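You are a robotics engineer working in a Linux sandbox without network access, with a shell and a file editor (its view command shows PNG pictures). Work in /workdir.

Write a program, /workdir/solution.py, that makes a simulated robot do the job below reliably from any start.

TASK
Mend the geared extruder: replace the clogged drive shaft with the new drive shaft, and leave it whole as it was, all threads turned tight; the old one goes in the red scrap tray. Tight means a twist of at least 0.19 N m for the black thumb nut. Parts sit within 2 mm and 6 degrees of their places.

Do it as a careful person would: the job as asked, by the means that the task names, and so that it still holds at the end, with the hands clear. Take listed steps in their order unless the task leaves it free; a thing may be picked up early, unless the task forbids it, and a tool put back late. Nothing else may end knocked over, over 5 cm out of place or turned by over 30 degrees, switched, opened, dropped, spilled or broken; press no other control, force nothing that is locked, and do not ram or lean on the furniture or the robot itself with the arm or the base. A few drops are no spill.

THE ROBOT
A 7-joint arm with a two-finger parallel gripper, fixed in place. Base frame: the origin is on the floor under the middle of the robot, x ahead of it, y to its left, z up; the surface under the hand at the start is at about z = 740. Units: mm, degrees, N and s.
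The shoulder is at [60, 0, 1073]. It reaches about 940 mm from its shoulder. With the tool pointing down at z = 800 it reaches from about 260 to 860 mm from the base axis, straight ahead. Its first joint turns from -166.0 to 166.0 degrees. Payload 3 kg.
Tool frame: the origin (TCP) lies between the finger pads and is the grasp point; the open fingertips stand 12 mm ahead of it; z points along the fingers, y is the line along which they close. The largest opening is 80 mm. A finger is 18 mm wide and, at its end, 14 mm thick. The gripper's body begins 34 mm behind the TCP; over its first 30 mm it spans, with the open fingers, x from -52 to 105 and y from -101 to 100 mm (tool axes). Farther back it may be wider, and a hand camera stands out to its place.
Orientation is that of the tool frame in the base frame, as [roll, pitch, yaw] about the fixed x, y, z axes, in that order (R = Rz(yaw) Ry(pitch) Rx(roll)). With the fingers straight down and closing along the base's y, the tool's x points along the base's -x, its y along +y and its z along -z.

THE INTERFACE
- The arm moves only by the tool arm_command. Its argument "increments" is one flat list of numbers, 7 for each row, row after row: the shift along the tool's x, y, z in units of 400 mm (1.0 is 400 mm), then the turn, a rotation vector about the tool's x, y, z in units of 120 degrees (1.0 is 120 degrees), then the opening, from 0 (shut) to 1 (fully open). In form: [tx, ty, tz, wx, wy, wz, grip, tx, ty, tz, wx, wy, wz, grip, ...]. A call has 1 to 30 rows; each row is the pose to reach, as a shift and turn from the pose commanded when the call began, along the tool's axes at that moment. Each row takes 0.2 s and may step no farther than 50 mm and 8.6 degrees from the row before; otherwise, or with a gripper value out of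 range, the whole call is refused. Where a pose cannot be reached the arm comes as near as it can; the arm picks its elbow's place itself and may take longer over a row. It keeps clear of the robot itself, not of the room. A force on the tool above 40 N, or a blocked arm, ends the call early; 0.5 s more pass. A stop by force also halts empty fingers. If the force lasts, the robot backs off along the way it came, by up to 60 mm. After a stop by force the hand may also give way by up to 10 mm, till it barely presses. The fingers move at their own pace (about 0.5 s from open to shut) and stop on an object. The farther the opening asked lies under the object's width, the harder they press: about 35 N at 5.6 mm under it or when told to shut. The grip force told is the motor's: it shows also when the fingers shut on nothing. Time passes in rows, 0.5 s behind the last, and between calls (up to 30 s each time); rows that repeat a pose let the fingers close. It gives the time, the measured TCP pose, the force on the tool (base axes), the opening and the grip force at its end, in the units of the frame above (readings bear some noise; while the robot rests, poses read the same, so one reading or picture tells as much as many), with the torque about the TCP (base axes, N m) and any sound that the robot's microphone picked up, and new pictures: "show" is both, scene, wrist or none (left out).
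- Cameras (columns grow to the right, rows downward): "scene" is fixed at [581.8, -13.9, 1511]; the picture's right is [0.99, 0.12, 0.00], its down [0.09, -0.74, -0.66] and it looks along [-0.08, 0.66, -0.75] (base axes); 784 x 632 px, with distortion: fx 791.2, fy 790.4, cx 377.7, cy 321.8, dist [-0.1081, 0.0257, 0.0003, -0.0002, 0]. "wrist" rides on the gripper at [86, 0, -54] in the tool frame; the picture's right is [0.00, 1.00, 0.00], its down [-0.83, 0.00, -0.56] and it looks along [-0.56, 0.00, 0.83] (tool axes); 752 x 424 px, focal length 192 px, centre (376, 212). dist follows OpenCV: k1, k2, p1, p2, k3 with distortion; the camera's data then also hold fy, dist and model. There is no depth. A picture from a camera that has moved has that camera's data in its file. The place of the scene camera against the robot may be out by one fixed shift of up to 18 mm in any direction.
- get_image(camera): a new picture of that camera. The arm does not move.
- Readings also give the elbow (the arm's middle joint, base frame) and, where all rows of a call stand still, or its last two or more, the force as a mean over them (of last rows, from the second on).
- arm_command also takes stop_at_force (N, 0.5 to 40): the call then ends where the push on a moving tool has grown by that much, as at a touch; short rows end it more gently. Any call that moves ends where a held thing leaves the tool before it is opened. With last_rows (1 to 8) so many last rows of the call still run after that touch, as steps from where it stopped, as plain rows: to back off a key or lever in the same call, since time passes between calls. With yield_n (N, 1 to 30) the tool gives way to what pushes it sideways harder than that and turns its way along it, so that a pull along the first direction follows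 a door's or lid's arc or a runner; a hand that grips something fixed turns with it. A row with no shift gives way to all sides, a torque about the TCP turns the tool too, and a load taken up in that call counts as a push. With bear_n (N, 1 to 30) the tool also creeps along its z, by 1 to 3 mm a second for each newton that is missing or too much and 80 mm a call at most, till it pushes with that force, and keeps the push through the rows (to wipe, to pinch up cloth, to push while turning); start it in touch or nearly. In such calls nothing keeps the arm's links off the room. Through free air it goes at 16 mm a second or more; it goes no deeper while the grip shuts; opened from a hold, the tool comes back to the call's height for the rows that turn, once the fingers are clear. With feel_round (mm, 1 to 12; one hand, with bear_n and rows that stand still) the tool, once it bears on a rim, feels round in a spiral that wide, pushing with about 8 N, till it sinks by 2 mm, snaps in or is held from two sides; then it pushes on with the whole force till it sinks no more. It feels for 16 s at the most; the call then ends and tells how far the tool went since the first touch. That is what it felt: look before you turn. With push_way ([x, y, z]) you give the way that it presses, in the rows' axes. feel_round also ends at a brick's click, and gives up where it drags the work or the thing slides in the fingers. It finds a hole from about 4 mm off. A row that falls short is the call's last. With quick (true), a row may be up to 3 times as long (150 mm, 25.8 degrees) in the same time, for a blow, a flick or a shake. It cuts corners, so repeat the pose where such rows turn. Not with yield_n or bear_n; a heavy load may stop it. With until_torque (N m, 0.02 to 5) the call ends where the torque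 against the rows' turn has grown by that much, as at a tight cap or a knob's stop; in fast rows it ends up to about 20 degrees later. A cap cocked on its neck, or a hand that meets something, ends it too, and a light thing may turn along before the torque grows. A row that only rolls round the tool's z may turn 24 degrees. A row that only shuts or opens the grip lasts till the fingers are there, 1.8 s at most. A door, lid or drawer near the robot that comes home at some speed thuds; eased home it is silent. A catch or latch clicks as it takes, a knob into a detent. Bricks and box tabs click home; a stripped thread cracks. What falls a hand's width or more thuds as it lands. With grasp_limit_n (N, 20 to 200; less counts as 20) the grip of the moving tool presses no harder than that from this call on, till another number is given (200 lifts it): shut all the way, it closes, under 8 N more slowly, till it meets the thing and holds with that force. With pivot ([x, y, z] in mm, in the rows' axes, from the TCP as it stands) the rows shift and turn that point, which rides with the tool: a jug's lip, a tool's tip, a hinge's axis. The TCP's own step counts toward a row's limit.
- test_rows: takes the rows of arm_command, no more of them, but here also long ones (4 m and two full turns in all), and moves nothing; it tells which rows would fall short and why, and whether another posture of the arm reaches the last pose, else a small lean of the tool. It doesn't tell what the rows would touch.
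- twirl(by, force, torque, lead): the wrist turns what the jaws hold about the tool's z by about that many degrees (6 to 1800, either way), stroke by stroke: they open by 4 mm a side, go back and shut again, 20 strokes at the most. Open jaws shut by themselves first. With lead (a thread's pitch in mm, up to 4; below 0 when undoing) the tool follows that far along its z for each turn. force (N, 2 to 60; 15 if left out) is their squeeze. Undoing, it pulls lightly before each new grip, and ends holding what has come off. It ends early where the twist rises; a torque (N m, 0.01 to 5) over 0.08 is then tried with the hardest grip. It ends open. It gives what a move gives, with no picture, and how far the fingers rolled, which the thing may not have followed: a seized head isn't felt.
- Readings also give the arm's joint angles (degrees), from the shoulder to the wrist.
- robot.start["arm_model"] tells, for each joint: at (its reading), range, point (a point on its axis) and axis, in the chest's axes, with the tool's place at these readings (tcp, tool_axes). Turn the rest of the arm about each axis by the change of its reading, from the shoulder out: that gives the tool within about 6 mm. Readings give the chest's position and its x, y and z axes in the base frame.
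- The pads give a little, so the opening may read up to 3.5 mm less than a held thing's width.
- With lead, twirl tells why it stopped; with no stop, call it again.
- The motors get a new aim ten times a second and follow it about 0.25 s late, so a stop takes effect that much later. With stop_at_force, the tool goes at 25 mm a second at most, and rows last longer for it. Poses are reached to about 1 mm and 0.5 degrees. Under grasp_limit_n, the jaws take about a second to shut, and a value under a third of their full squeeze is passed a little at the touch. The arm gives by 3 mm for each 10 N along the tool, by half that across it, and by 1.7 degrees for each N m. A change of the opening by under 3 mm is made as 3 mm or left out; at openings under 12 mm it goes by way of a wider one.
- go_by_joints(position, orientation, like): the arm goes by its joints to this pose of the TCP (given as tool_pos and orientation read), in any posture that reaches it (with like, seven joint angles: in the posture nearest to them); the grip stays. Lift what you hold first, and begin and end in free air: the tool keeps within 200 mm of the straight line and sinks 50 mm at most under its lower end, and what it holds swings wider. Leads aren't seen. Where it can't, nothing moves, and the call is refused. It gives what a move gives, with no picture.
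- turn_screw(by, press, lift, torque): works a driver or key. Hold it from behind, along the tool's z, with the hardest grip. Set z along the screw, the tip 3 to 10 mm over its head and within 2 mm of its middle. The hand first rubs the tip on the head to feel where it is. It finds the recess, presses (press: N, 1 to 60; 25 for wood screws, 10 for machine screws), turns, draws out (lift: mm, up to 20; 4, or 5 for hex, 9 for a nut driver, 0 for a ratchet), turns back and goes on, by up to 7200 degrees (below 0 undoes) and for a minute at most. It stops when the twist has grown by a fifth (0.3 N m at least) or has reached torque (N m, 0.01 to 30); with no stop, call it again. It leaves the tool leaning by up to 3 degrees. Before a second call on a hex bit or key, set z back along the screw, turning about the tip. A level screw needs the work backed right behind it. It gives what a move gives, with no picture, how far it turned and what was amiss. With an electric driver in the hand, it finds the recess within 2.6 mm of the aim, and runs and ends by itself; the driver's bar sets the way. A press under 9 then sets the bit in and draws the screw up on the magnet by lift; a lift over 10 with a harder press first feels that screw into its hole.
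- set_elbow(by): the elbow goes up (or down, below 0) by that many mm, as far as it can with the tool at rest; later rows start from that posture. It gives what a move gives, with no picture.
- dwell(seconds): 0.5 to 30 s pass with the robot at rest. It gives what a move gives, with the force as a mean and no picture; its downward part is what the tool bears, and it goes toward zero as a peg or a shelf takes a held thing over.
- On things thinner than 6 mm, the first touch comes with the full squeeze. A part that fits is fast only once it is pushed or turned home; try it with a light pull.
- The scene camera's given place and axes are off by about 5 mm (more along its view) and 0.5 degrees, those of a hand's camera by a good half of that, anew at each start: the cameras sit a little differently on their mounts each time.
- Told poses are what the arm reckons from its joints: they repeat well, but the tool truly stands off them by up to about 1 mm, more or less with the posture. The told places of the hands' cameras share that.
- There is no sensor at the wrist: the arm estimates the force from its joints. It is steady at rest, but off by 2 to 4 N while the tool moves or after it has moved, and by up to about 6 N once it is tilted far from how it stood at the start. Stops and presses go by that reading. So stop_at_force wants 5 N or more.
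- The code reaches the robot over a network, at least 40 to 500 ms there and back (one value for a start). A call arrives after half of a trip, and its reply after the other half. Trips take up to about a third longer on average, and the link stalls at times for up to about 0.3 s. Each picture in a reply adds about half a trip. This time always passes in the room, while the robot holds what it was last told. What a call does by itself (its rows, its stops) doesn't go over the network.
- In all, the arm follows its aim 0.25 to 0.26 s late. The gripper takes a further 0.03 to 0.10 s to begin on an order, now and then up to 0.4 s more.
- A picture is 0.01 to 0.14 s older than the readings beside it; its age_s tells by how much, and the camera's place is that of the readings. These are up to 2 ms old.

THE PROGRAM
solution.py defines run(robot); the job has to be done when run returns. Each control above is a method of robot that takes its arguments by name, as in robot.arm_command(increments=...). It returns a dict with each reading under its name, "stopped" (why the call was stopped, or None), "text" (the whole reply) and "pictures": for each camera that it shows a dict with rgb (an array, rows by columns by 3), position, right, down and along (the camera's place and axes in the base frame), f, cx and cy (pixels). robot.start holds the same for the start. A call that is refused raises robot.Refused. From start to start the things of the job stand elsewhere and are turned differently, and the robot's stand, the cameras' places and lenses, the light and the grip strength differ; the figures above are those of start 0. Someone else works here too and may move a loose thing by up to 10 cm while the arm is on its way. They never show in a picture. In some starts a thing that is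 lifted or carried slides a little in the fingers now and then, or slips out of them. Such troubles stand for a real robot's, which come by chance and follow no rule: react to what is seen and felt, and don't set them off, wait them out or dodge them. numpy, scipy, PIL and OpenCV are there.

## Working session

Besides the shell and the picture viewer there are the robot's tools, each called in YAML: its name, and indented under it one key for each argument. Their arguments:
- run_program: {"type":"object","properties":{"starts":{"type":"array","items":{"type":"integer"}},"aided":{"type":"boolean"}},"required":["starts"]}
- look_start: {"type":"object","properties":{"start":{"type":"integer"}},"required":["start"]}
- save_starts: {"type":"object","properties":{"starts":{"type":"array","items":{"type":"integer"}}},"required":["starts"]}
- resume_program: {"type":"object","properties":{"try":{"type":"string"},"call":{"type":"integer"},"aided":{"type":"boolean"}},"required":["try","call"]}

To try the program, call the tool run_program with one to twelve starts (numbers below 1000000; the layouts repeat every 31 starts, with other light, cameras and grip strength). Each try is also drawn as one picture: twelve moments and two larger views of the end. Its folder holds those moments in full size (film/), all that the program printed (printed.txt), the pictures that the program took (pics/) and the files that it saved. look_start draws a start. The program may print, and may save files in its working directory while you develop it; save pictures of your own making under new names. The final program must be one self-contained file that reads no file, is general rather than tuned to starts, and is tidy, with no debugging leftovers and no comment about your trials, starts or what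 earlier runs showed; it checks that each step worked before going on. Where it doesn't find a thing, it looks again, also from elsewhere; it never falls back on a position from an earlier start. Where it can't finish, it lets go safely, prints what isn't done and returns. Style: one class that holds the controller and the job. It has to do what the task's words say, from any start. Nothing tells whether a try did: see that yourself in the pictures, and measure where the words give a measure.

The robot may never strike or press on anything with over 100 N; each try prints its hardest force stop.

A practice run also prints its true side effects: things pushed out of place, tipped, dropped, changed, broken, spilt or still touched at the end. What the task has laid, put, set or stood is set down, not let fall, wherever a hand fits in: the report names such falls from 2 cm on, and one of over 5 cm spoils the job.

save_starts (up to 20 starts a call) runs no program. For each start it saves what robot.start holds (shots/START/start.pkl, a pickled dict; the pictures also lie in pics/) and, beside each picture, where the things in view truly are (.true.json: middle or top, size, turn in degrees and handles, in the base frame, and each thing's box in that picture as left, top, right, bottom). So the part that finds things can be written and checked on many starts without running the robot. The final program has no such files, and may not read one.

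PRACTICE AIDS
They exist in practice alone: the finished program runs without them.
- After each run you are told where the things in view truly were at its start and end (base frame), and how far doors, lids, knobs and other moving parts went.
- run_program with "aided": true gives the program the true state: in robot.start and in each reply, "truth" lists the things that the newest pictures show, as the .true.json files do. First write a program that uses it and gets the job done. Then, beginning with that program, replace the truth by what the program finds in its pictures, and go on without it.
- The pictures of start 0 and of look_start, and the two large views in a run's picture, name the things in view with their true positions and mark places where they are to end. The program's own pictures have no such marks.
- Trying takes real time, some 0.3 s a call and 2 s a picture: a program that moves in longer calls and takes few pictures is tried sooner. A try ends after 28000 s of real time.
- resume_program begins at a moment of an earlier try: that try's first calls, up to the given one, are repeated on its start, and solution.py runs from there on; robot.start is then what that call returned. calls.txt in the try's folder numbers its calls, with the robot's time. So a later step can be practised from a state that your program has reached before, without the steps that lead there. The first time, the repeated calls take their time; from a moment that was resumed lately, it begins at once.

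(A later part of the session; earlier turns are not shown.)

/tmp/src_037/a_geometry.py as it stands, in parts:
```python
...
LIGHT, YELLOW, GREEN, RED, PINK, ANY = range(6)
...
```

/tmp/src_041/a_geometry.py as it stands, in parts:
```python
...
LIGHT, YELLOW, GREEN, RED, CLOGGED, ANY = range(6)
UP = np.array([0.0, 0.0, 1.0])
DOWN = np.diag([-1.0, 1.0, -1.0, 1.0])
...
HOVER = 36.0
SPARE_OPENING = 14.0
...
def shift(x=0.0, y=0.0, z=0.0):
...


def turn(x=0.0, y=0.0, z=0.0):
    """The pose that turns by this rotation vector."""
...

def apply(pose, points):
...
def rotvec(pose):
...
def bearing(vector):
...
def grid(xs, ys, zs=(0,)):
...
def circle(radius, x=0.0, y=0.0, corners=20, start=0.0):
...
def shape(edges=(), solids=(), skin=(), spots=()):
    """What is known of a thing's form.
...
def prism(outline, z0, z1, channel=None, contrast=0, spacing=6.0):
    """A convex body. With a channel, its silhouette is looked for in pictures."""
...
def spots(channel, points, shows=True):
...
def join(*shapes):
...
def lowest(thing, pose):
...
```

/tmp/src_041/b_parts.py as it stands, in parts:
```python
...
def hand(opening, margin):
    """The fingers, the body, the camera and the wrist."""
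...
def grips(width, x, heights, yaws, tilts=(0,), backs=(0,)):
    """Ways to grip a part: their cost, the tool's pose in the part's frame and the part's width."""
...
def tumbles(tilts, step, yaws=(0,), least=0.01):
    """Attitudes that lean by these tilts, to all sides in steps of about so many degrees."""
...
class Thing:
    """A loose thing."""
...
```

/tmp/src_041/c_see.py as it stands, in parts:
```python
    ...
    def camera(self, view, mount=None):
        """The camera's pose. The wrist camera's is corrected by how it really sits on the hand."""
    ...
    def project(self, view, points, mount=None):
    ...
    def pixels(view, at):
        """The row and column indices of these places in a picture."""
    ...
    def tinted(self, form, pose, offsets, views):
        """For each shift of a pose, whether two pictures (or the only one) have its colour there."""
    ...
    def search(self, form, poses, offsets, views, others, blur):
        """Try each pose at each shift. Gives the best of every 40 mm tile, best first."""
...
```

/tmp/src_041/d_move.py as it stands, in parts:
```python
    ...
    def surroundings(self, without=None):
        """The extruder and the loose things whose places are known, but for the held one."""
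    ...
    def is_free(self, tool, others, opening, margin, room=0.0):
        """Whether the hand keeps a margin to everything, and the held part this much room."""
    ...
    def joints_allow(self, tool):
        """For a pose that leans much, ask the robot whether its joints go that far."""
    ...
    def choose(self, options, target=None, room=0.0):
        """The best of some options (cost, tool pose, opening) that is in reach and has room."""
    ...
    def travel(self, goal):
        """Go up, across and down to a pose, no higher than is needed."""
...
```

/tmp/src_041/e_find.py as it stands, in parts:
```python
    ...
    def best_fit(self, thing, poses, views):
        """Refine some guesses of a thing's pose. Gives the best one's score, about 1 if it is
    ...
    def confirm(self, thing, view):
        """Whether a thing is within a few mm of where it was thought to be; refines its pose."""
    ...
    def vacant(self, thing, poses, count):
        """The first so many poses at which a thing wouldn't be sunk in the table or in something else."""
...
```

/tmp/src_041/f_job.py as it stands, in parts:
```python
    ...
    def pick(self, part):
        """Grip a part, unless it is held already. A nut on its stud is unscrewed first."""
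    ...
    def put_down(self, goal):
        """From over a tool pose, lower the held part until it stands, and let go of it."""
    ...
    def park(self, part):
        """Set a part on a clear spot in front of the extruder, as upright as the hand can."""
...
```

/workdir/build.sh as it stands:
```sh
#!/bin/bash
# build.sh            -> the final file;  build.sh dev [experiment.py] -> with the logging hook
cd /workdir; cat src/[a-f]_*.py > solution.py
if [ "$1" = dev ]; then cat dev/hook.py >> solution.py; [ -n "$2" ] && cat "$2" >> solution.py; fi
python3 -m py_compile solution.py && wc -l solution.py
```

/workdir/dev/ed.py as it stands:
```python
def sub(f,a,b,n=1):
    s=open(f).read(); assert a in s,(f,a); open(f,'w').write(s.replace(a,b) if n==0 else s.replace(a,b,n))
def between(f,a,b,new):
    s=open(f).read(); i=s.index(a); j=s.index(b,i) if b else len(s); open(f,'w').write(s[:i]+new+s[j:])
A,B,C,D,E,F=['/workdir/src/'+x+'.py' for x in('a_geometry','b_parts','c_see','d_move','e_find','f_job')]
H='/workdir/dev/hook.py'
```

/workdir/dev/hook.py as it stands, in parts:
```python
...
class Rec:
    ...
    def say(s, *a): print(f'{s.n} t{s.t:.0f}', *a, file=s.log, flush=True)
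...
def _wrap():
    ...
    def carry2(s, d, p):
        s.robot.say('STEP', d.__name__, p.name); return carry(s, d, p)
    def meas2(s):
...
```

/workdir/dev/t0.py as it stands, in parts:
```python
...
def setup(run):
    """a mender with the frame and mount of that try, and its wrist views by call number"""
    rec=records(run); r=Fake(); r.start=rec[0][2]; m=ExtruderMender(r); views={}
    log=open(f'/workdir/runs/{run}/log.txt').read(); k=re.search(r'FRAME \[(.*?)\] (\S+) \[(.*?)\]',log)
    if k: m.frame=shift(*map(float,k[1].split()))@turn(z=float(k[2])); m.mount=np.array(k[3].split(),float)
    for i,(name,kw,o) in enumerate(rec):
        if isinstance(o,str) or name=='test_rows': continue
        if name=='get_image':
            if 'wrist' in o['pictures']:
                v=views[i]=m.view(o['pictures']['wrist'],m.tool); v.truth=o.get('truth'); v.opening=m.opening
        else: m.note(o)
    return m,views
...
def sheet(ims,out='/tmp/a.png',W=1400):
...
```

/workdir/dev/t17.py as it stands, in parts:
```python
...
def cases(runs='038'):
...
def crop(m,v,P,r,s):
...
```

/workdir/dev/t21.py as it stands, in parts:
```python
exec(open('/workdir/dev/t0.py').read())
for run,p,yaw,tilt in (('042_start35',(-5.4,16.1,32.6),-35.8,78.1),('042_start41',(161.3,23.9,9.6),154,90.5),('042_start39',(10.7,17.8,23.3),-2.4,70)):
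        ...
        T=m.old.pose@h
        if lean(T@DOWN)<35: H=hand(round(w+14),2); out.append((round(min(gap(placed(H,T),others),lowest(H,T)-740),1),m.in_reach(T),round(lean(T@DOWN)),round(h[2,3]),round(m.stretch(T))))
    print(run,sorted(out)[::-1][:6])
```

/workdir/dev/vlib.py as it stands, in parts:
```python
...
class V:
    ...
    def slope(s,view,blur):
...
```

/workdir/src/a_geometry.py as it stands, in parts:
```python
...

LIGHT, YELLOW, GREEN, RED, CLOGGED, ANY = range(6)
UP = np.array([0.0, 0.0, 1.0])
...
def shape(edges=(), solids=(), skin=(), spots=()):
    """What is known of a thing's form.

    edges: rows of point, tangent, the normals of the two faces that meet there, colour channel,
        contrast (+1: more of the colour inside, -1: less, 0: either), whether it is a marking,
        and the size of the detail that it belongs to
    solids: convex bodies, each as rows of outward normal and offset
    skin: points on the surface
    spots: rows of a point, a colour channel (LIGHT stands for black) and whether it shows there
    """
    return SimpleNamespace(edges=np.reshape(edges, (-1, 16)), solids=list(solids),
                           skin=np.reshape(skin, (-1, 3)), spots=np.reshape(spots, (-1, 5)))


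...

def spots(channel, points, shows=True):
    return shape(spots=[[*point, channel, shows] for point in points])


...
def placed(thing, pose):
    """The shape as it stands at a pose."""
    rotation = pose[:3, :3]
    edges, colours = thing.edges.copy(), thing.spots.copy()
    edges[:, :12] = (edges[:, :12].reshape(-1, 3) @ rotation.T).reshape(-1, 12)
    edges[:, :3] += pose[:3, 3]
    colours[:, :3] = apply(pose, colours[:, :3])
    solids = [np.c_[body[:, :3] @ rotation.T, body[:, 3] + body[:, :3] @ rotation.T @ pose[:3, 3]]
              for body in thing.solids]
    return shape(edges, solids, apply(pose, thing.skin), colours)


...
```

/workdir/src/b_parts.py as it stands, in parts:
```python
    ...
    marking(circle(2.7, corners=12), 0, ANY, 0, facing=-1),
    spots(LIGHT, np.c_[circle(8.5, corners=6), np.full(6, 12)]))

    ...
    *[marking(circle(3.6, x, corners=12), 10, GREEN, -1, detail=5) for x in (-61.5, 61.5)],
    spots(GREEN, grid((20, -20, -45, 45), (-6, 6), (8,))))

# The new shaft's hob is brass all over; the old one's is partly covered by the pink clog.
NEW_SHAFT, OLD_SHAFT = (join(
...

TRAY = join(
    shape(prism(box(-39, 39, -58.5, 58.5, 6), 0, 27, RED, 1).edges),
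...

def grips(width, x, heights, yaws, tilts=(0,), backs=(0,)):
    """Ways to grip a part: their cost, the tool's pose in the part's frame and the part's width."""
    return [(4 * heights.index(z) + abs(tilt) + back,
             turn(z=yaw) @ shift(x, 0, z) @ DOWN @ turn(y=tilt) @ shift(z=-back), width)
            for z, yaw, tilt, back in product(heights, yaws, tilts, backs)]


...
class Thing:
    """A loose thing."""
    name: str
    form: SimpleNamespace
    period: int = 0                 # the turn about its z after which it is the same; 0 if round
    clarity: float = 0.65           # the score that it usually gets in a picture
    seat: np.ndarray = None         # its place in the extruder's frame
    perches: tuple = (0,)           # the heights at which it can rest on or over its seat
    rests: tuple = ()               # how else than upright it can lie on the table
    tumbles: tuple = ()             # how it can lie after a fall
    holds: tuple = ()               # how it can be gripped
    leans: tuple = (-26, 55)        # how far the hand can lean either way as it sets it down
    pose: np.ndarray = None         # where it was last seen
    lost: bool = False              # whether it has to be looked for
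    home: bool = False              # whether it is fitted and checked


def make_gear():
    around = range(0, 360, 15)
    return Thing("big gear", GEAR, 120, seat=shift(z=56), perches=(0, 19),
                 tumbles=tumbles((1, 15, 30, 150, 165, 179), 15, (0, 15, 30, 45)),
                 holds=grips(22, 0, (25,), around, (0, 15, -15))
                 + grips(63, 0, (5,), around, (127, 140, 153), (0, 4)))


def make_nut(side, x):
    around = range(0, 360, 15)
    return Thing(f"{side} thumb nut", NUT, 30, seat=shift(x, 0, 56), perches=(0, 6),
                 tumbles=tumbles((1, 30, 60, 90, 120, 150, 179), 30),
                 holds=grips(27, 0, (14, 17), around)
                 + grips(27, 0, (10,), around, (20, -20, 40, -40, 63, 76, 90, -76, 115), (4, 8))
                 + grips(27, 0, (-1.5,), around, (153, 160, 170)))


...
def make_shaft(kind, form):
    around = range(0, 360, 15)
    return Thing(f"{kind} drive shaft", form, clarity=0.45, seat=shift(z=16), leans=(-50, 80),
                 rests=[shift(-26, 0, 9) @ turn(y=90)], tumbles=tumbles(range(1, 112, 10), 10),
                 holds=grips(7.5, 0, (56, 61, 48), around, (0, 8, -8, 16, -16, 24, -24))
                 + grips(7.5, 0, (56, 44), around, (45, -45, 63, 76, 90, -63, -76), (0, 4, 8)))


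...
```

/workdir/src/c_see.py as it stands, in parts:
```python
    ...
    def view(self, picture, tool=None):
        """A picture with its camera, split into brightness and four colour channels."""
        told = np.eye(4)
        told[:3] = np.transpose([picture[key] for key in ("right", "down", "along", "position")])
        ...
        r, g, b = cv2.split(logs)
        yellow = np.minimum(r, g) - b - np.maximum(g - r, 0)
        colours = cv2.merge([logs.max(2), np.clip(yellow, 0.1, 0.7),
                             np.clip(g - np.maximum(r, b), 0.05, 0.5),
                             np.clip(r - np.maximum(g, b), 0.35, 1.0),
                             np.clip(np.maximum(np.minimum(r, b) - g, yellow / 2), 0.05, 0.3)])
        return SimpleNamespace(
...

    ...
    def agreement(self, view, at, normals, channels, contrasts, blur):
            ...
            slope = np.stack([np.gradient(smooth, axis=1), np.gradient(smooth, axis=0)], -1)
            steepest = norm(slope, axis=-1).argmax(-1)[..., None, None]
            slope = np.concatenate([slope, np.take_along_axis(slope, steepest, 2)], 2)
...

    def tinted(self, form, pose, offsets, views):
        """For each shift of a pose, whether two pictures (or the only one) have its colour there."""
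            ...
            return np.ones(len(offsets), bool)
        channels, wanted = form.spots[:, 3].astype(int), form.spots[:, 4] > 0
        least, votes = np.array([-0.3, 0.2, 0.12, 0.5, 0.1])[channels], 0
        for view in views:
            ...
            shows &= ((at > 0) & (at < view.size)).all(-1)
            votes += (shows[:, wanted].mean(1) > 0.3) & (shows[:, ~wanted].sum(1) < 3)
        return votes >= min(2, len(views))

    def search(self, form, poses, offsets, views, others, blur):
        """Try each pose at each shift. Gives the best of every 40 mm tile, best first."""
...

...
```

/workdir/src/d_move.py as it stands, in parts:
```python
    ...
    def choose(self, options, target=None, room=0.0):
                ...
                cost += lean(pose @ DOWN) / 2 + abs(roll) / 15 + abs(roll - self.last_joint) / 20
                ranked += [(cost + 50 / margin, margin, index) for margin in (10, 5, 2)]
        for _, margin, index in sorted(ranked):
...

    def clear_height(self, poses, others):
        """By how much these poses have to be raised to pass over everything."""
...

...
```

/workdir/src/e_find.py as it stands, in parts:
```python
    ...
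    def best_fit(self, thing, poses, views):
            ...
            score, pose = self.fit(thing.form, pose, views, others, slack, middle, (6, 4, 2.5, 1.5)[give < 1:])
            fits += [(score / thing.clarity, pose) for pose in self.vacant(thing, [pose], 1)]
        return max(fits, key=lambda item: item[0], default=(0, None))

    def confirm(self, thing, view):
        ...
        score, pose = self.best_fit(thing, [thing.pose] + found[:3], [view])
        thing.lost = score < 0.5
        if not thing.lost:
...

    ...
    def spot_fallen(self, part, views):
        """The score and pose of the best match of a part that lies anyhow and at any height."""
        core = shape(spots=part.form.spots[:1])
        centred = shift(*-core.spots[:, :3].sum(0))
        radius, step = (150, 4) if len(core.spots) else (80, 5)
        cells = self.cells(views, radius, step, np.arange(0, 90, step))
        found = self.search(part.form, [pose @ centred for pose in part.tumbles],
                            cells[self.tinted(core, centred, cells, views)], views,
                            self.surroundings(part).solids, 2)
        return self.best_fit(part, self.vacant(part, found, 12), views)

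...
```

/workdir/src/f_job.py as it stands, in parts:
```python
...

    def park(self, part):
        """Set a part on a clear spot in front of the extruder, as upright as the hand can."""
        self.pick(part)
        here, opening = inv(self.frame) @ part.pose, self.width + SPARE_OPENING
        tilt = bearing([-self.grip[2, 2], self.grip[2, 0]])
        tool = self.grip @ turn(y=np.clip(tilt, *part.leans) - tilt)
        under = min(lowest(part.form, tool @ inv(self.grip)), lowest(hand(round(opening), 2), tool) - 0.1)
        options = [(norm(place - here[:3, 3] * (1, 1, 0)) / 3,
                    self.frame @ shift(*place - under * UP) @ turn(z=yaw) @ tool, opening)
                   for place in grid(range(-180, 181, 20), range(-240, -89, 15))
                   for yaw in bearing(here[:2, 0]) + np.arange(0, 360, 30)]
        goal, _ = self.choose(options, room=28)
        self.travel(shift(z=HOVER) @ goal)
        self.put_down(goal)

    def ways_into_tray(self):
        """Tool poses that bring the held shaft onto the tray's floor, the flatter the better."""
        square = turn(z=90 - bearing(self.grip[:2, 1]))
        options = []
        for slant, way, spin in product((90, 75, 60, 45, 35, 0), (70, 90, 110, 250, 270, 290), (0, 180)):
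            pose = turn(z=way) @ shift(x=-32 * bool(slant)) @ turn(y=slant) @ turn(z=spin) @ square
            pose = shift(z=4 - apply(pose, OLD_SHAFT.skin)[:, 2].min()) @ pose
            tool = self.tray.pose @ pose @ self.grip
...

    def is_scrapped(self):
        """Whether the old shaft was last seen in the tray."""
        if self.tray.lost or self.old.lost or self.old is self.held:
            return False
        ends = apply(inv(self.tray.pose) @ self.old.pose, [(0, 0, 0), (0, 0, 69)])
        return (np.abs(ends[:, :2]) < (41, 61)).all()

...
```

```bash
cd /workdir/dev; python3 - <<'EOF'
from ed import *
sub(A,'CLOGGED, ANY','PINK, ANY')
between(B,'''# The new shaft's hob''','TRAY = join(','''# The new shaft's hob is brass all over; the old one's wears a band of pink clog.
NEW_SHAFT, OLD_SHAFT = (join(
    prism(circle(3.95, corners=12), 0, 9.9, ANY, spacing=3),
    prism(circle(8.9, corners=24), 9.9, 27.8, *rim, spacing=3),
    prism(circle(3.9, corners=24), 27.8, 69, ANY, spacing=3),
    spots(colour, [(0, 0, 19), *grid((-4, 4), (-4, 4), band)]),
    spots(colour, [*grid([0], [0], (45, 55, 65)), *grid((-13, 13), (-13, 13), [19])], False))
    for colour, band, rim in ((YELLOW, (13, 25), (YELLOW, 1)), (PINK, (16, 22), (ANY, 0))))

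''')
sub(C,'''        yellow = np.minimum(r, g) - b - np.maximum(g - r, 0)
        colours = cv2.merge([logs.max(2), np.clip(yellow, 0.1, 0.7),
''','''        colours = cv2.merge([logs.max(2),
                             np.clip(np.minimum(r, g) - b - np.maximum(g - r, 0), 0.1, 0.7),
''')
sub(C,'''np.clip(np.maximum(np.minimum(r, b) - g, yellow / 2), 0.05, 0.3)])''','''cv2.dilate(cv2.medianBlur(np.minimum(r, b) - g, 3), np.ones((7, 7)))])''')
sub(C,'''steepest = norm(slope, axis=-1).argmax''','''steepest = norm(slope[:, :, :PINK], axis=-1).argmax''')
sub(E,'''            fits += [(score / thing.clarity, pose) for pose in self.vacant(thing, [pose], 1)]''','''            if self.vacant(thing, [pose], 1):
                coloured = self.tinted(thing.form, pose, np.zeros((1, 3)), views).all()
                fits.append((score / thing.clarity / (1 if coloured else 2), pose))''')
sub(H,'''s.robot.say('STEP', d.__name__, p.name)''','''s.robot.say('STEP', d.__name__, p.name); pickle.dump((s.robot.n, p.name, s.frame, s.grip, s.width, s.held and s.held.name, [(t.pose, t.lost, t.home) for t in s.things]), open('state.pkl', 'ab'))''')
EOF
cat > t22.py <<'EOF'
exec(open('/workdir/dev/t0.py').read())
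ims=[]
for d in sorted(glob.glob('/workdir/runs/037_start*')+glob.glob('/workdir/runs/035_start*')+glob.glob('/workdir/runs/042_start41')):
    run=d.split('/')[-1]; log=open(d+'/log.txt').read(); m,V=setup(run)
    k=re.search(r'(\d+) t\d+ CONFIRM clogged',log)
    if not k: continue
    v=V[int(k[1])]; p=m.project(v,apply(m.frame,[0,0,35.])).astype(int); pk=v.colours[p[1]-14:p[1]+14,p[0]-14:p[0]+14,PINK]
    at=m.project(v,apply(m.frame@shift(z=16),OLD_SHAFT.spots[:,:3]))
    print(run,pk.max().round(2),v.colours[(*m.pixels(v,at),PINK)].round(2)[[0,1,3,5,7,9,12,13,14,15]],(v.colours[...,PINK]>.06).mean().round(3))
    cr=lambda v,p,r:cv2.resize((255*(v.rgb[p[1]-r:p[1]+r,p[0]-r:p[0]+r].clip(0,255)/255)**.6).astype('u1'),None,fx=3,fy=3,interpolation=cv2.INTER_CUBIC)
    ims.append(cr(v,p,25))
    k=re.search(r'(\d+) t\d+ CONFIRM right thumb nut \[(\S+),',log); v=V[int(k[1])]; im=cr(v,m.project(v,apply(m.frame,[61.5,0,66.])).astype(int),25); cv2.putText(im,k[2],(2,14),0,.5,(0,255,255)); ims.append(im)
sheet(ims,W=1200)
EOF
OMP_NUM_THREADS=1 python3 t22.py
```

```text
035_start1 0.12 [-0.23  0.11 -0.1   0.12 -0.09 -0.04 -0.03  0.01 -0.02 -0.01] 0.002
035_start11 0.13 [-0.15  0.11 -0.11  0.13 -0.19 -0.05 -0.08 -0.02 -0.03 -0.01] 0.004
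035_start16 0.11 [-0.15  0.11 -0.1   0.08 -0.06 -0.07 -0.03 -0.04 -0.01  0.01] 0.0
035_start23 0.17 [-0.21  0.03 -0.07  0.17 -0.13 -0.02 -0.02  0.    0.   -0.01] 0.014
035_start30 0.09 [-0.27  0.06 -0.17  0.09 -0.2  -0.05 -0.09 -0.04 -0.07 -0.02] 0.006
037_start33 0.08 [-0.24  0.05 -0.1   0.08 -0.07 -0.02 -0.02 -0.   -0.02  0.05] 0.005
037_start43 0.08 [-0.24  0.06 -0.12  0.08 -0.13 -0.06 -0.12 -0.07 -0.01 -0.  ] 0.002
037_start44 0.08 [-0.28  0.04 -0.16  0.08 -0.1  -0.06 -0.09 -0.01 -0.03 -0.04] 0.003
037_start49 0.08 [-0.19  0.03 -0.12  0.08 -0.13 -0.07 -0.09 -0.   -0.06 -0.05] 0.006
037_start54 0.09 [-0.11  0.09 -0.05  0.07 -0.07 -0.06 -0.04 -0.02 -0.03 -0.04] 0.003
037_start61 0.08 [-0.23  0.06 -0.12  0.08 -0.19 -0.05 -0.07 -0.   -0.08 -0.03] 0.006
042_start41 0.14 [-0.27  0.05 -0.07  0.14 -0.06 -0.02 -0.   -0.01 -0.02  0.  ] 0.012
```

View /tmp/a.png

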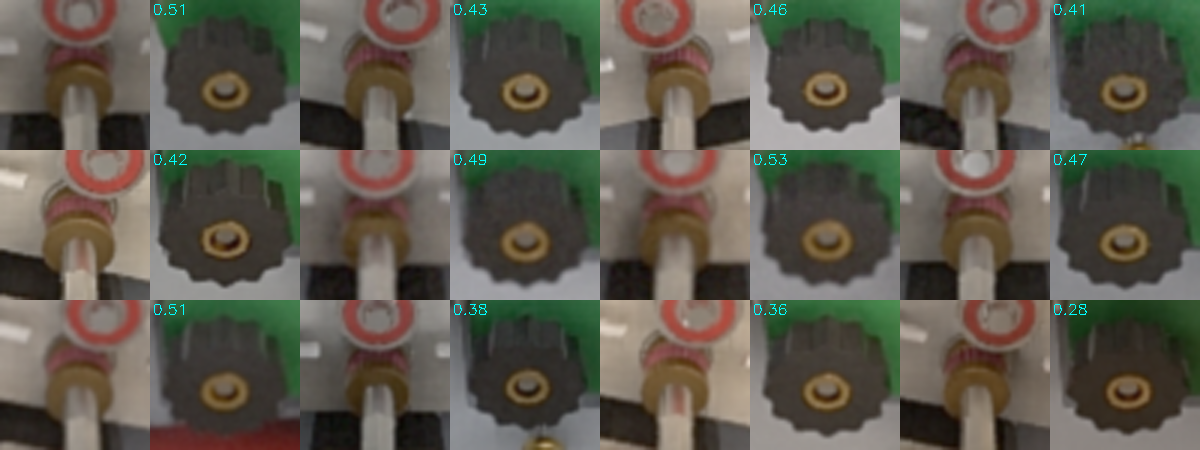

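```bash
cd /workdir/dev; python3 - <<'EOF'
from ed import *
sub(B,'''    spots(colour, [(0, 0, 19), *grid((-4, 4), (-4, 4), band)]),
    spots(colour, [*grid([0], [0], (45, 55, 65)), *grid((-13, 13), (-13, 13), [19])], False))
    for colour, band, rim in ((YELLOW, (13, 25), (YELLOW, 1)), (PINK, (16, 22), (ANY, 0))))''','''    spots(colour, [(0, 0, 19), *[(x, y, 19) for x, y in circle(7, corners=10)]]),
    spots(colour, [*grid([0], [0], (45, 55, 65)), *grid((-13, 13), (-13, 13), [19])], False))
    for colour, rim in ((YELLOW, (YELLOW, 1)), (PINK, (ANY, 0))))''')
sub(C,'0.12, 0.5, 0.1]','0.12, 0.5, 0.05]')
sub(C,'.mean(1) > 0.3)','.mean(1) > 0.25)')
sub(E,'''        core = shape(spots=part.form.spots[:1])
        centred = shift(*-core.spots[:, :3].sum(0))
        radius, step = (150, 4) if len(core.spots) else (80, 5)
        cells = self.cells(views, radius, step, np.arange(0, 90, step))
        found = self.search(part.form, [pose @ centred for pose in part.tumbles],
                            cells[self.tinted(core, centred, cells, views)], views,
                            self.surroundings(part).solids, 2)
''','''        radius, step = (150, 4) if len(part.form.spots) else (80, 5)
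        cells = self.cells(views, radius, step, np.arange(0, 90, step))
        poses = part.tumbles
        if len(part.form.spots):
            # Whatever its attitude, the part's colour shows round the first of its spots.
            *point, channel, _ = part.form.spots[0]
            cells = cells[self.tinted(spots(channel, grid(*[(-4, 4)] * 3)), shift(), cells, views, 0)]
            poses = [pose @ inv(shift(*point)) for pose in poses]
        found = self.search(part.form, poses, cells, views, self.surroundings(part).solids, 2)
''')
sub(C,'def tinted(self, form, pose, offsets, views):','def tinted(self, form, pose, offsets, views, share=0.25):')
sub(C,'.mean(1) > 0.25)','.mean(1) > share)')
sub(B,'tumbles(range(1, 112, 10), 10)','tumbles(range(1, 142, 10), 10)')
EOF
cat > t23.py <<'EOF'
exec(open('/workdir/dev/t0.py').read())
import collections
S=collections.defaultdict(list); rng=np.random.default_rng(0)
for run in ['037_start33','037_start43','037_start49','041_start44','042_start41','042_start34']:
    log=open(f'/workdir/runs/{run}/log.txt').read(); m,V=setup(run)
    for k in re.finditer(r'(\d+) t\d+ CONFIRM (.*?) \[.*?\] \[(.*?)\] yaw (\S+) lean 0.0',log):
        th=[t for t in m.things if t.name==k[2]][0]; p=np.array(k[3].split(),float)
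        if p[2]>5 and len(S[th.name[-5:]])>12: continue
        a=rng.uniform(0,6.28); th.pose=m.frame@shift(*p+rng.uniform(25,50)*np.array([np.cos(a),np.sin(a),0]))@turn(z=float(k[4]))
        bf=m.best_fit; sc=[]; m.best_fit=lambda *a:(sc.append(bf(*a)),sc[-1])[1]
        m.confirm(th,V[int(k[1])]); del m.best_fit; S[th.name[-5:]].append(round(float(sc[0][0]),2)); th.pose=None
for k in S: print(k,sorted(S[k])[::-1][:10],len(S[k]))
EOF
(OMP_NUM_THREADS=1 timeout 570 python3 t18.py clogged > /tmp/o1 2>&1 & (OMP_NUM_THREADS=1 python3 t23.py;  OMP_NUM_THREADS=1 timeout 450 python3 t18.py new ) > /tmp/o2 2>&1; wait); cat /tmp/o1 /tmp/o2
```

```text
34:117 clogg T 90 | 0.89 e  1.2 tilt  85 11s | 0 none 0s
35:117 clogg T 0 | 1.16 e  0.8 tilt   0 12s | 0 none 0s
37:122 clogg T 53 | 0.78 e 26.1 tilt  86 at [ 67. -80.  11.] 13s | 0.52 e 65.3 tilt  58 at [ -6. -75.  31.] 70s
38:102 clogg T 0 | 0.61 e  1.0 tilt   0 9s | 0.94 e 10.8 tilt   1 7s
39:113 clogg T 0 | 0.59 e  1.0 tilt   0 8s | 0 none 1s
40:123 clogg T 90 | 0.92 e  0.4 tilt  92 11s | 0 none 0s
41:102 clogg T 0 | 0.93 e212.4 tilt  83 at [212.  74.   7.] 12s | 0 none 0s
 gear [0.24, 0.22, 0.2, 0.2, 0.2, 0.18, 0.17, 0.17, 0.15, 0.15] 14
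b nut [0.15, 0.12, 0.08, 0.06, 0.06, 0.06, 0.06, 0.06, 0.05, 0.05] 21
cover [0.37, 0.15, 0.09, 0.09, 0.07, 0.07, 0.06, 0.06, 0.06, 0.05] 15
shaft [0.2, 0.17, 0.17, 0.11, 0.08, 0.05, 0.05, 0.05, 0.04, 0.04] 14
 tray [0.54, 0.29, 0.16, 0.03] 4
34:135 new d T 81 | 0.83 e  2.0 tilt  86 13s | 0 none 0s
35:154 new d T 78 | 0.57 e 20.5 tilt  96 at [ -23. -111.    5.] 14s | 0.96 e  1.0 tilt  79 63s
37:139 new d T 78 | 0.53 e134.4 tilt  92 at [-154.   -2.    8.] 13s | 1.01 e  1.1 tilt  76 61s
38:139 new d T 87 | 0.91 e  0.2 tilt  88 14s | 0 none 0s
39:149 new d T 67 | 0.71 e  5.6 tilt  81 13s | 1.16 e  2.3 tilt  70 38s
40:141 new d T 0 | 1.13 e  1.1 tilt   0 10s | 0 none 0s
41:119 new d T 0 | 1.17 e  1.3 tilt   0 11s | 0 none 0s
```

```bash
cd /workdir/dev; cat > t24.py <<'EOF'
__name__='x'
exec(open('/workdir/dev/t17.py').read())
ims=[]
for name,m,part,views,c in cases():
    if 'clog' not in part.name: continue
    row=[]
    for v in views[:2]:
        logs=np.log(v.rgb+8); s=logs[::4,::4].reshape(-1,3); logs-=np.median(s-s.mean(1,keepdims=True),0)+np.median(s); r,g,b=cv2.split(logs)
        f=np.minimum(r,b)-g
        for P,rad in ((c['truth']['centre'],36),(m.tray.pose[:3,3],36))[:2 if v is views[0] else 1]:
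            w=SimpleNamespace(**vars(v)); ims.append(crop(m,w,P,rad,2))
            w.rgb=np.dstack([np.clip(f/.15,0,1)**1.66*255,np.clip((f-.05)*99,0,1)*255,0*f]).astype('f4'); ims.append(crop(m,w,P,rad,2))
sheet(ims,W=144*6)
EOF
OMP_NUM_THREADS=1 python3 t24.py
```

```text
(no output)
```

View /tmp/a.png

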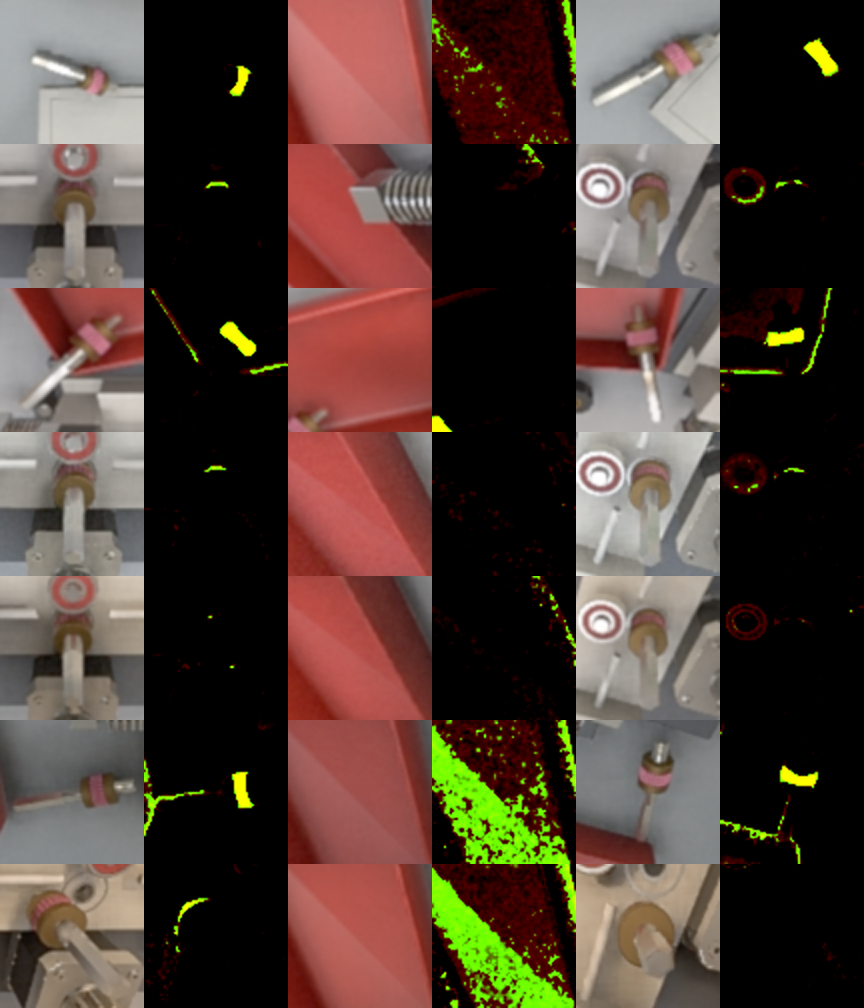

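```bash
cd /workdir/dev; python3 - <<'EOF'
from ed import *
sub(A,'''    spots: rows of a point, a colour channel (LIGHT stands for black) and whether it shows there''',
'''    spots: rows of a point, the way it faces (zero: all ways), a colour channel (LIGHT stands
        for black) and whether that colour shows there''')
sub(A,'np.reshape(spots, (-1, 5))','np.reshape(spots, (-1, 8))')
sub(A,'''def spots(channel, points, shows=True):
    return shape(spots=[[*point, channel, shows] for point in points])''','''def spots(channel, points, facing=0.0, shows=True):
    ways = np.broadcast_to(facing, np.shape(points))
    return shape(spots=[[*point, *way, channel, shows] for point, way in zip(points, ways)])


def ring(radius, z, count):
    return np.c_[circle(radius, corners=count), np.full(count, z)]''')
sub(A,'''    colours[:, :3] = apply(pose, colours[:, :3])
''','''    colours[:, :6] = np.c_[apply(pose, colours[:, :3]), colours[:, 3:6] @ rotation.T]
''')
sub(B,'np.c_[circle(8.5, corners=6), np.full(6, 12)]','ring(8.5, 12, 6)')
between(B,'''# The new shaft's hob''','TRAY = join(','''
def shaft_form(*rim):
    return join(prism(circle(3.95, corners=12), 0, 9.9, ANY, spacing=3),
                prism(circle(8.9, corners=24), 9.9, 27.8, *rim, spacing=3),
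                prism(circle(3.9, corners=24), 27.8, 69, ANY, spacing=3),
                spots(YELLOW, [*grid([0], [0], (45, 55, 65)), *ring(18, 19, 4)], shows=False))


# The new shaft's hob is brass all over; the old one's wears a band of pink clog.
NEW_SHAFT = join(shaft_form(YELLOW, 1), spots(YELLOW, grid((-4, 4), (-4, 4), (13, 25))))
OLD_SHAFT = join(shaft_form(ANY), spots(YELLOW, ring(6.5, 27.8, 6), UP),
                 spots(PINK, ring(8.9, 19, 12), ring(1, 0, 12)))

''')
sub(C,'''cv2.dilate(cv2.medianBlur(np.minimum(r, b) - g, 3), np.ones((7, 7)))])''','''np.clip(np.minimum(r, b) - g, 0.08, 0.3)])''')
sub(C,'''norm(slope[:, :, :PINK], axis=-1)''','''norm(slope, axis=-1)''')
between(C,'''        channels, wanted = form.spots''','''    def search''','''        points, ways = apply(pose, form.spots[:, :3]), form.spots[:, 3:6] @ pose[:3, :3].T
        channels, wanted = form.spots[:, 6].astype(int), form.spots[:, 7] > 0
        least, votes = np.array([-0.3, 0.2, 0.12, 0.5, 0.13])[channels], 0
        for view in views:
            at = self.project(view, points + offsets[:, None])
            shows = (view.colours[(*self.pixels(view, at), channels)] > least) != (channels == LIGHT)
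            shows &= ((at > 0) & (at < view.size)).all(-1)
            rays = self.camera(view)[:3, 3] - points.mean(0) - offsets
            due = wanted & (rays @ ways.T >= 0.6 * np.outer(norm(rays, axis=1), norm(ways, axis=1)))
            votes += ((shows & due).sum(1) > share * due.sum(1)) & ((shows & ~wanted).sum(1) < 3)
        return votes >= min(2, len(views))

''')
sub(C,'share=0.25','share=0.3')
between(E,'''        radius, step = (150, 4)''','''        return self.best_fit(part, self.vacant''','''        coloured = part.form.spots[part.form.spots[:, 7] > 0]
        radius, step = (150, 4) if len(coloured) else (80, 5)
        cells, poses = self.cells(views, radius, step, np.arange(0, 90, step)), part.tumbles
        if len(coloured):
            # Whatever the part's attitude, one of its colours shows near the middle of its spots.
            cloud = join(*[spots(channel, grid(*[(-4, 4)] * 3)) for channel in set(coloured[:, 6])])
            cells = cells[self.tinted(cloud, shift(), cells, views, 0.2)]
            poses = [pose @ shift(*-coloured[:, :3].mean(0)) for pose in poses]
        found = self.search(part.form, poses, cells, views, self.surroundings(part).solids, 2)
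''')
sub(B,'spots(GREEN, grid((20, -20, -45, 45), (-6, 6), (8,)))','spots(GREEN, grid((-45, -20, 20, 45), (-6, 6), [8]))')
sub(E,'thing.lost = score < 0.5','thing.lost = score < 0.3')
sub(B,'NUT, 30, seat=','NUT, 30, clarity=0.55, seat=')
EOF
(OMP_NUM_THREADS=1 timeout 570 python3 t18.py clogged cover > /tmp/o1 2>&1 & (OMP_NUM_THREADS=1 timeout 570 python3 t18.py new nut ) > /tmp/o2 2>&1; wait); cat /tmp/o1 /tmp/o2
```

```text
34:100 beari T 0 | 0.93 e  0.6 tilt   0 5s | 0 none 0s
34:117 clogg T 90 | 0.89 e  1.2 tilt  85 13s | 0 none 0s
35:100 beari T 19 | 0.36 e  6.4 tilt   0 6s | 0.82 e  1.0 tilt  16 43s
35:117 clogg T 0 | 1.16 e  0.8 tilt   0 14s | 0 none 0s
37:90 beari T 0 | 0.95 e  1.6 tilt   0 7s | 0 none 0s
37:122 clogg T 53 | 0.68 e 24.5 tilt 106 at [ 58. -80.  10.] 16s | 0.90 e  1.5 tilt  56 13s
38:86 beari T 0 | 0.88 e  1.7 tilt   0 5s | 0 none 0s
38:102 clogg T 0 | 1.22 e  1.0 tilt   0 15s | 0 none 0s
39:83 beari T 0 | 0.98 e  0.8 tilt   0 6s | 0 none 0s
39:113 clogg T 0 | 1.17 e  1.0 tilt   0 14s | 0 none 0s
40:106 beari T 0 | 0.91 e  0.9 tilt   0 5s | 0 none 0s
40:123 clogg T 90 | 0.92 e  0.4 tilt  92 12s | 0 none 0s
41:85 beari T 0 | 0.93 e  1.1 tilt   0 5s | 0 none 0s
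41:102 clogg T 0 | 0.56 e170.6 tilt  95 at [-143.   22.   11.] 12s | 1.22 e  1.2 tilt   0 6s
34:61 left  T 0 | 1.37 e  1.0 tilt   0 3s | 0 none 0s
34:82 right T 0 | 1.37 e  1.4 tilt   0 2s | 0 none 0s
34:135 new d T 81 | 0.83 e  2.0 tilt  86 13s | 0 none 0s
35:61 left  T 0 | 1.34 e  1.0 tilt   0 3s | 0 none 0s
35:82 right T 180 | 0.17 e  0.9 tilt   0 3s | 1.15 e  1.2 tilt 178 38s
35:154 new d T 78 | 0.57 e 20.5 tilt  96 at [ -23. -111.    5.] 10s | 0.96 e  1.0 tilt  79 49s
36:49 left  T 0 | 1.32 e  1.1 tilt   0 2s | 0 none 0s
36:70 right T 180 | 0.19 e  1.6 tilt   0 2s | 1.20 e  1.6 tilt 179 34s
37:51 left  T 180 | 0.26 e  3.2 tilt   0 3s | 1.11 e  2.2 tilt 179 36s
37:73 right T 0 | 1.29 e  1.1 tilt   0 2s | 0 none 0s
37:139 new d T 78 | 0.71 e 37.8 tilt  90 at [-24.  19.  12.] 11s | 1.01 e  1.1 tilt  76 35s
38:50 left  T 0 | 1.30 e  1.1 tilt   0 2s | 0 none 0s
38:139 new d T 87 | 0.91 e  0.2 tilt  88 11s | 0 none 0s
39:66 right T 0 | 1.08 e  1.1 tilt   0 2s | 0 none 0s
39:149 new d T 67 | 0.71 e  5.6 tilt  81 9s | 1.16 e  2.3 tilt  70 23s
40:66 left  T 0 | 1.31 e  0.6 tilt   0 2s | 0 none 0s
40:87 right T 0 | 1.28 e  0.9 tilt   0 2s | 0 none 0s
40:141 new d T 0 | 1.13 e  1.1 tilt   0 8s | 0 none 0s
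41:48 left  T 0 | 1.05 e  1.2 tilt   0 2s | 0 none 0s
41:119 new d T 0 | 1.17 e  1.3 tilt   0 10s | 0 none 0s
```

```bash
cd /workdir/dev; python3 - <<'EOF'
from ed import *
sub(B,'''    leans: tuple = (-26, 55)        # how far the hand can lean either way as it sets it down
''','')
sub(B,' leans=(-50, 80),','')
sub(B,'''    around = range(0, 360, 15)
    return Thing(f"{kind} drive''','''    around, across = range(0, 360, 15), (45, -45, 63, -63, 76, -76, 90, 104, 120)
    return Thing(f"{kind} drive''')
sub(B,'''                 + grips(7.5, 0, (56, 44), around, (45, -45, 63, 76, 90, -63, -76), (0, 4, 8)))''',
'''                 + grips(7.5, 0, (56, 64, 47, 38), around, across, (0, 4, 8))
                 + grips(18, 0, (19,), around, across, (0, 4, 8), cost=40))''')
sub(B,'''def grips(width, x, heights, yaws, tilts=(0,), backs=(0,)):''','''def grips(width, x, heights, yaws, tilts=(0,), backs=(0,), cost=0):''')
sub(B,'[(4 * heights.index(z)','[(cost + 4 * heights.index(z)')
between(D,'''                ranked += [(cost + 50''','''    def clear_height''','''                ranked += [(cost + 50 / (margin + 0.5), margin, index) for margin in (10, 5, 2, 0)]
        for _, margin, index in sorted(ranked):
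            _, pose, opening = options[index]
            attitude = tuple(np.rint(rotvec(pose @ DOWN) / 5))
            if attitude not in refused and self.is_free(pose, others, opening, margin, room):
                if self.joints_allow(pose):
                    return pose, opening
                refused.add(attitude)
        raise RuntimeError("no pose of the hand is both in reach and clear")

''')
between(F,'''    def park''','''    def ways_into_tray''','''    def park(self, part):
        """Set a part on a clear spot in front of the extruder.

        Where the hand can't lean enough to stand it upright, a shaft is laid flat and anything
        else is tipped as far toward upright as it goes.
        """
        self.pick(part)
        here, opening, options = inv(self.frame) @ part.pose, self.width + SPARE_OPENING, []
        tilt = bearing([-self.grip[2, 2], self.grip[2, 0]])
        left = np.copysign(90, tilt) if part.rests else tilt - np.clip(tilt, -26, 55)
        for cost, tool in ((0, self.grip), (300, self.grip @ turn(y=-left))):
            under = lowest(part.form, tool @ inv(self.grip))
            under = max(under - 3 - 5 * bool(cost), min(under, lowest(hand(round(opening), 2), tool) - 0.1))
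            options += [(cost + norm(place - here[:3, 3] * (1, 1, 0)) / 3,
                         self.frame @ shift(*place - under * UP) @ turn(z=yaw) @ tool, opening)
                        for place in grid(range(-180, 181, 20), range(-240, -89, 15))
                        for yaw in bearing(here[:2, 0]) + np.arange(0, 360, 30)]
        goal, _ = self.choose(options, room=28)
        self.travel(shift(z=HOVER) @ goal)
        self.put_down(goal)

''')
sub(F,'''[(0, 0, 0), (0, 0, 69)])
        return (np.abs(ends[:, :2]) < (41, 61)).all()''','''[(0, 0, 10), (0, 0, 38)])
        return (np.abs(ends[:, :2]) < (38, 57)).all() and ends[0, 2] < 22''')
sub(F,'''"""Whether the old shaft was last seen in the tray."""''','''"""Whether the old shaft was last seen with its hob and its middle in the tray."""''')
EOF
sed -i 's/round(w+14),2)/round(w+14),0)/' t21.py; OMP_NUM_THREADS=1 python3 t21.py | sed 's/np.float64//g; s/np.//g'; cd ..;  (cat dev/drop.py; echo "DROP.names=['new']; DROP.most=1; DROP.span=(50,160)") > /tmp/x.py; ./build.sh dev /tmp/x.py; sed -i 's/move>follow/move>follow\\|move>follow2\\|follow2>follow [^T]*$/' dev/lg
```

```text
042_start35 [((1.0), True_, 29, 49, 667), ((1.0), False_, 29, 49, 667), ((-0.0), True_, 29, 58, 662), ((-0.0), False_, 29, 58, 662), ((-0.3), True_, 32, 56, 684), ((-0.6), True_, 32, 51, 656)]
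042_start41 [((-1.8), False_, 15, 47, 852), ((-1.9), False_, 15, 64, 859), ((-1.9), False_, 15, 56, 856), ((-3.0), False_, 13, 54, 786), ((-3.6), False_, 20, 45, 833), ((-3.7), False_, 20, 54, 836)]
042_start39 [((-1.4), True_, 7, 23, 718), ((-1.4), True_, 7, 23, 718), ((-2.0), False_, 28, 38, 821), ((-2.0), False_, 28, 38, 821), ((-2.1), False_, 28, 42, 824), ((-2.1), False_, 28, 42, 824)]
1300 solution.py
```

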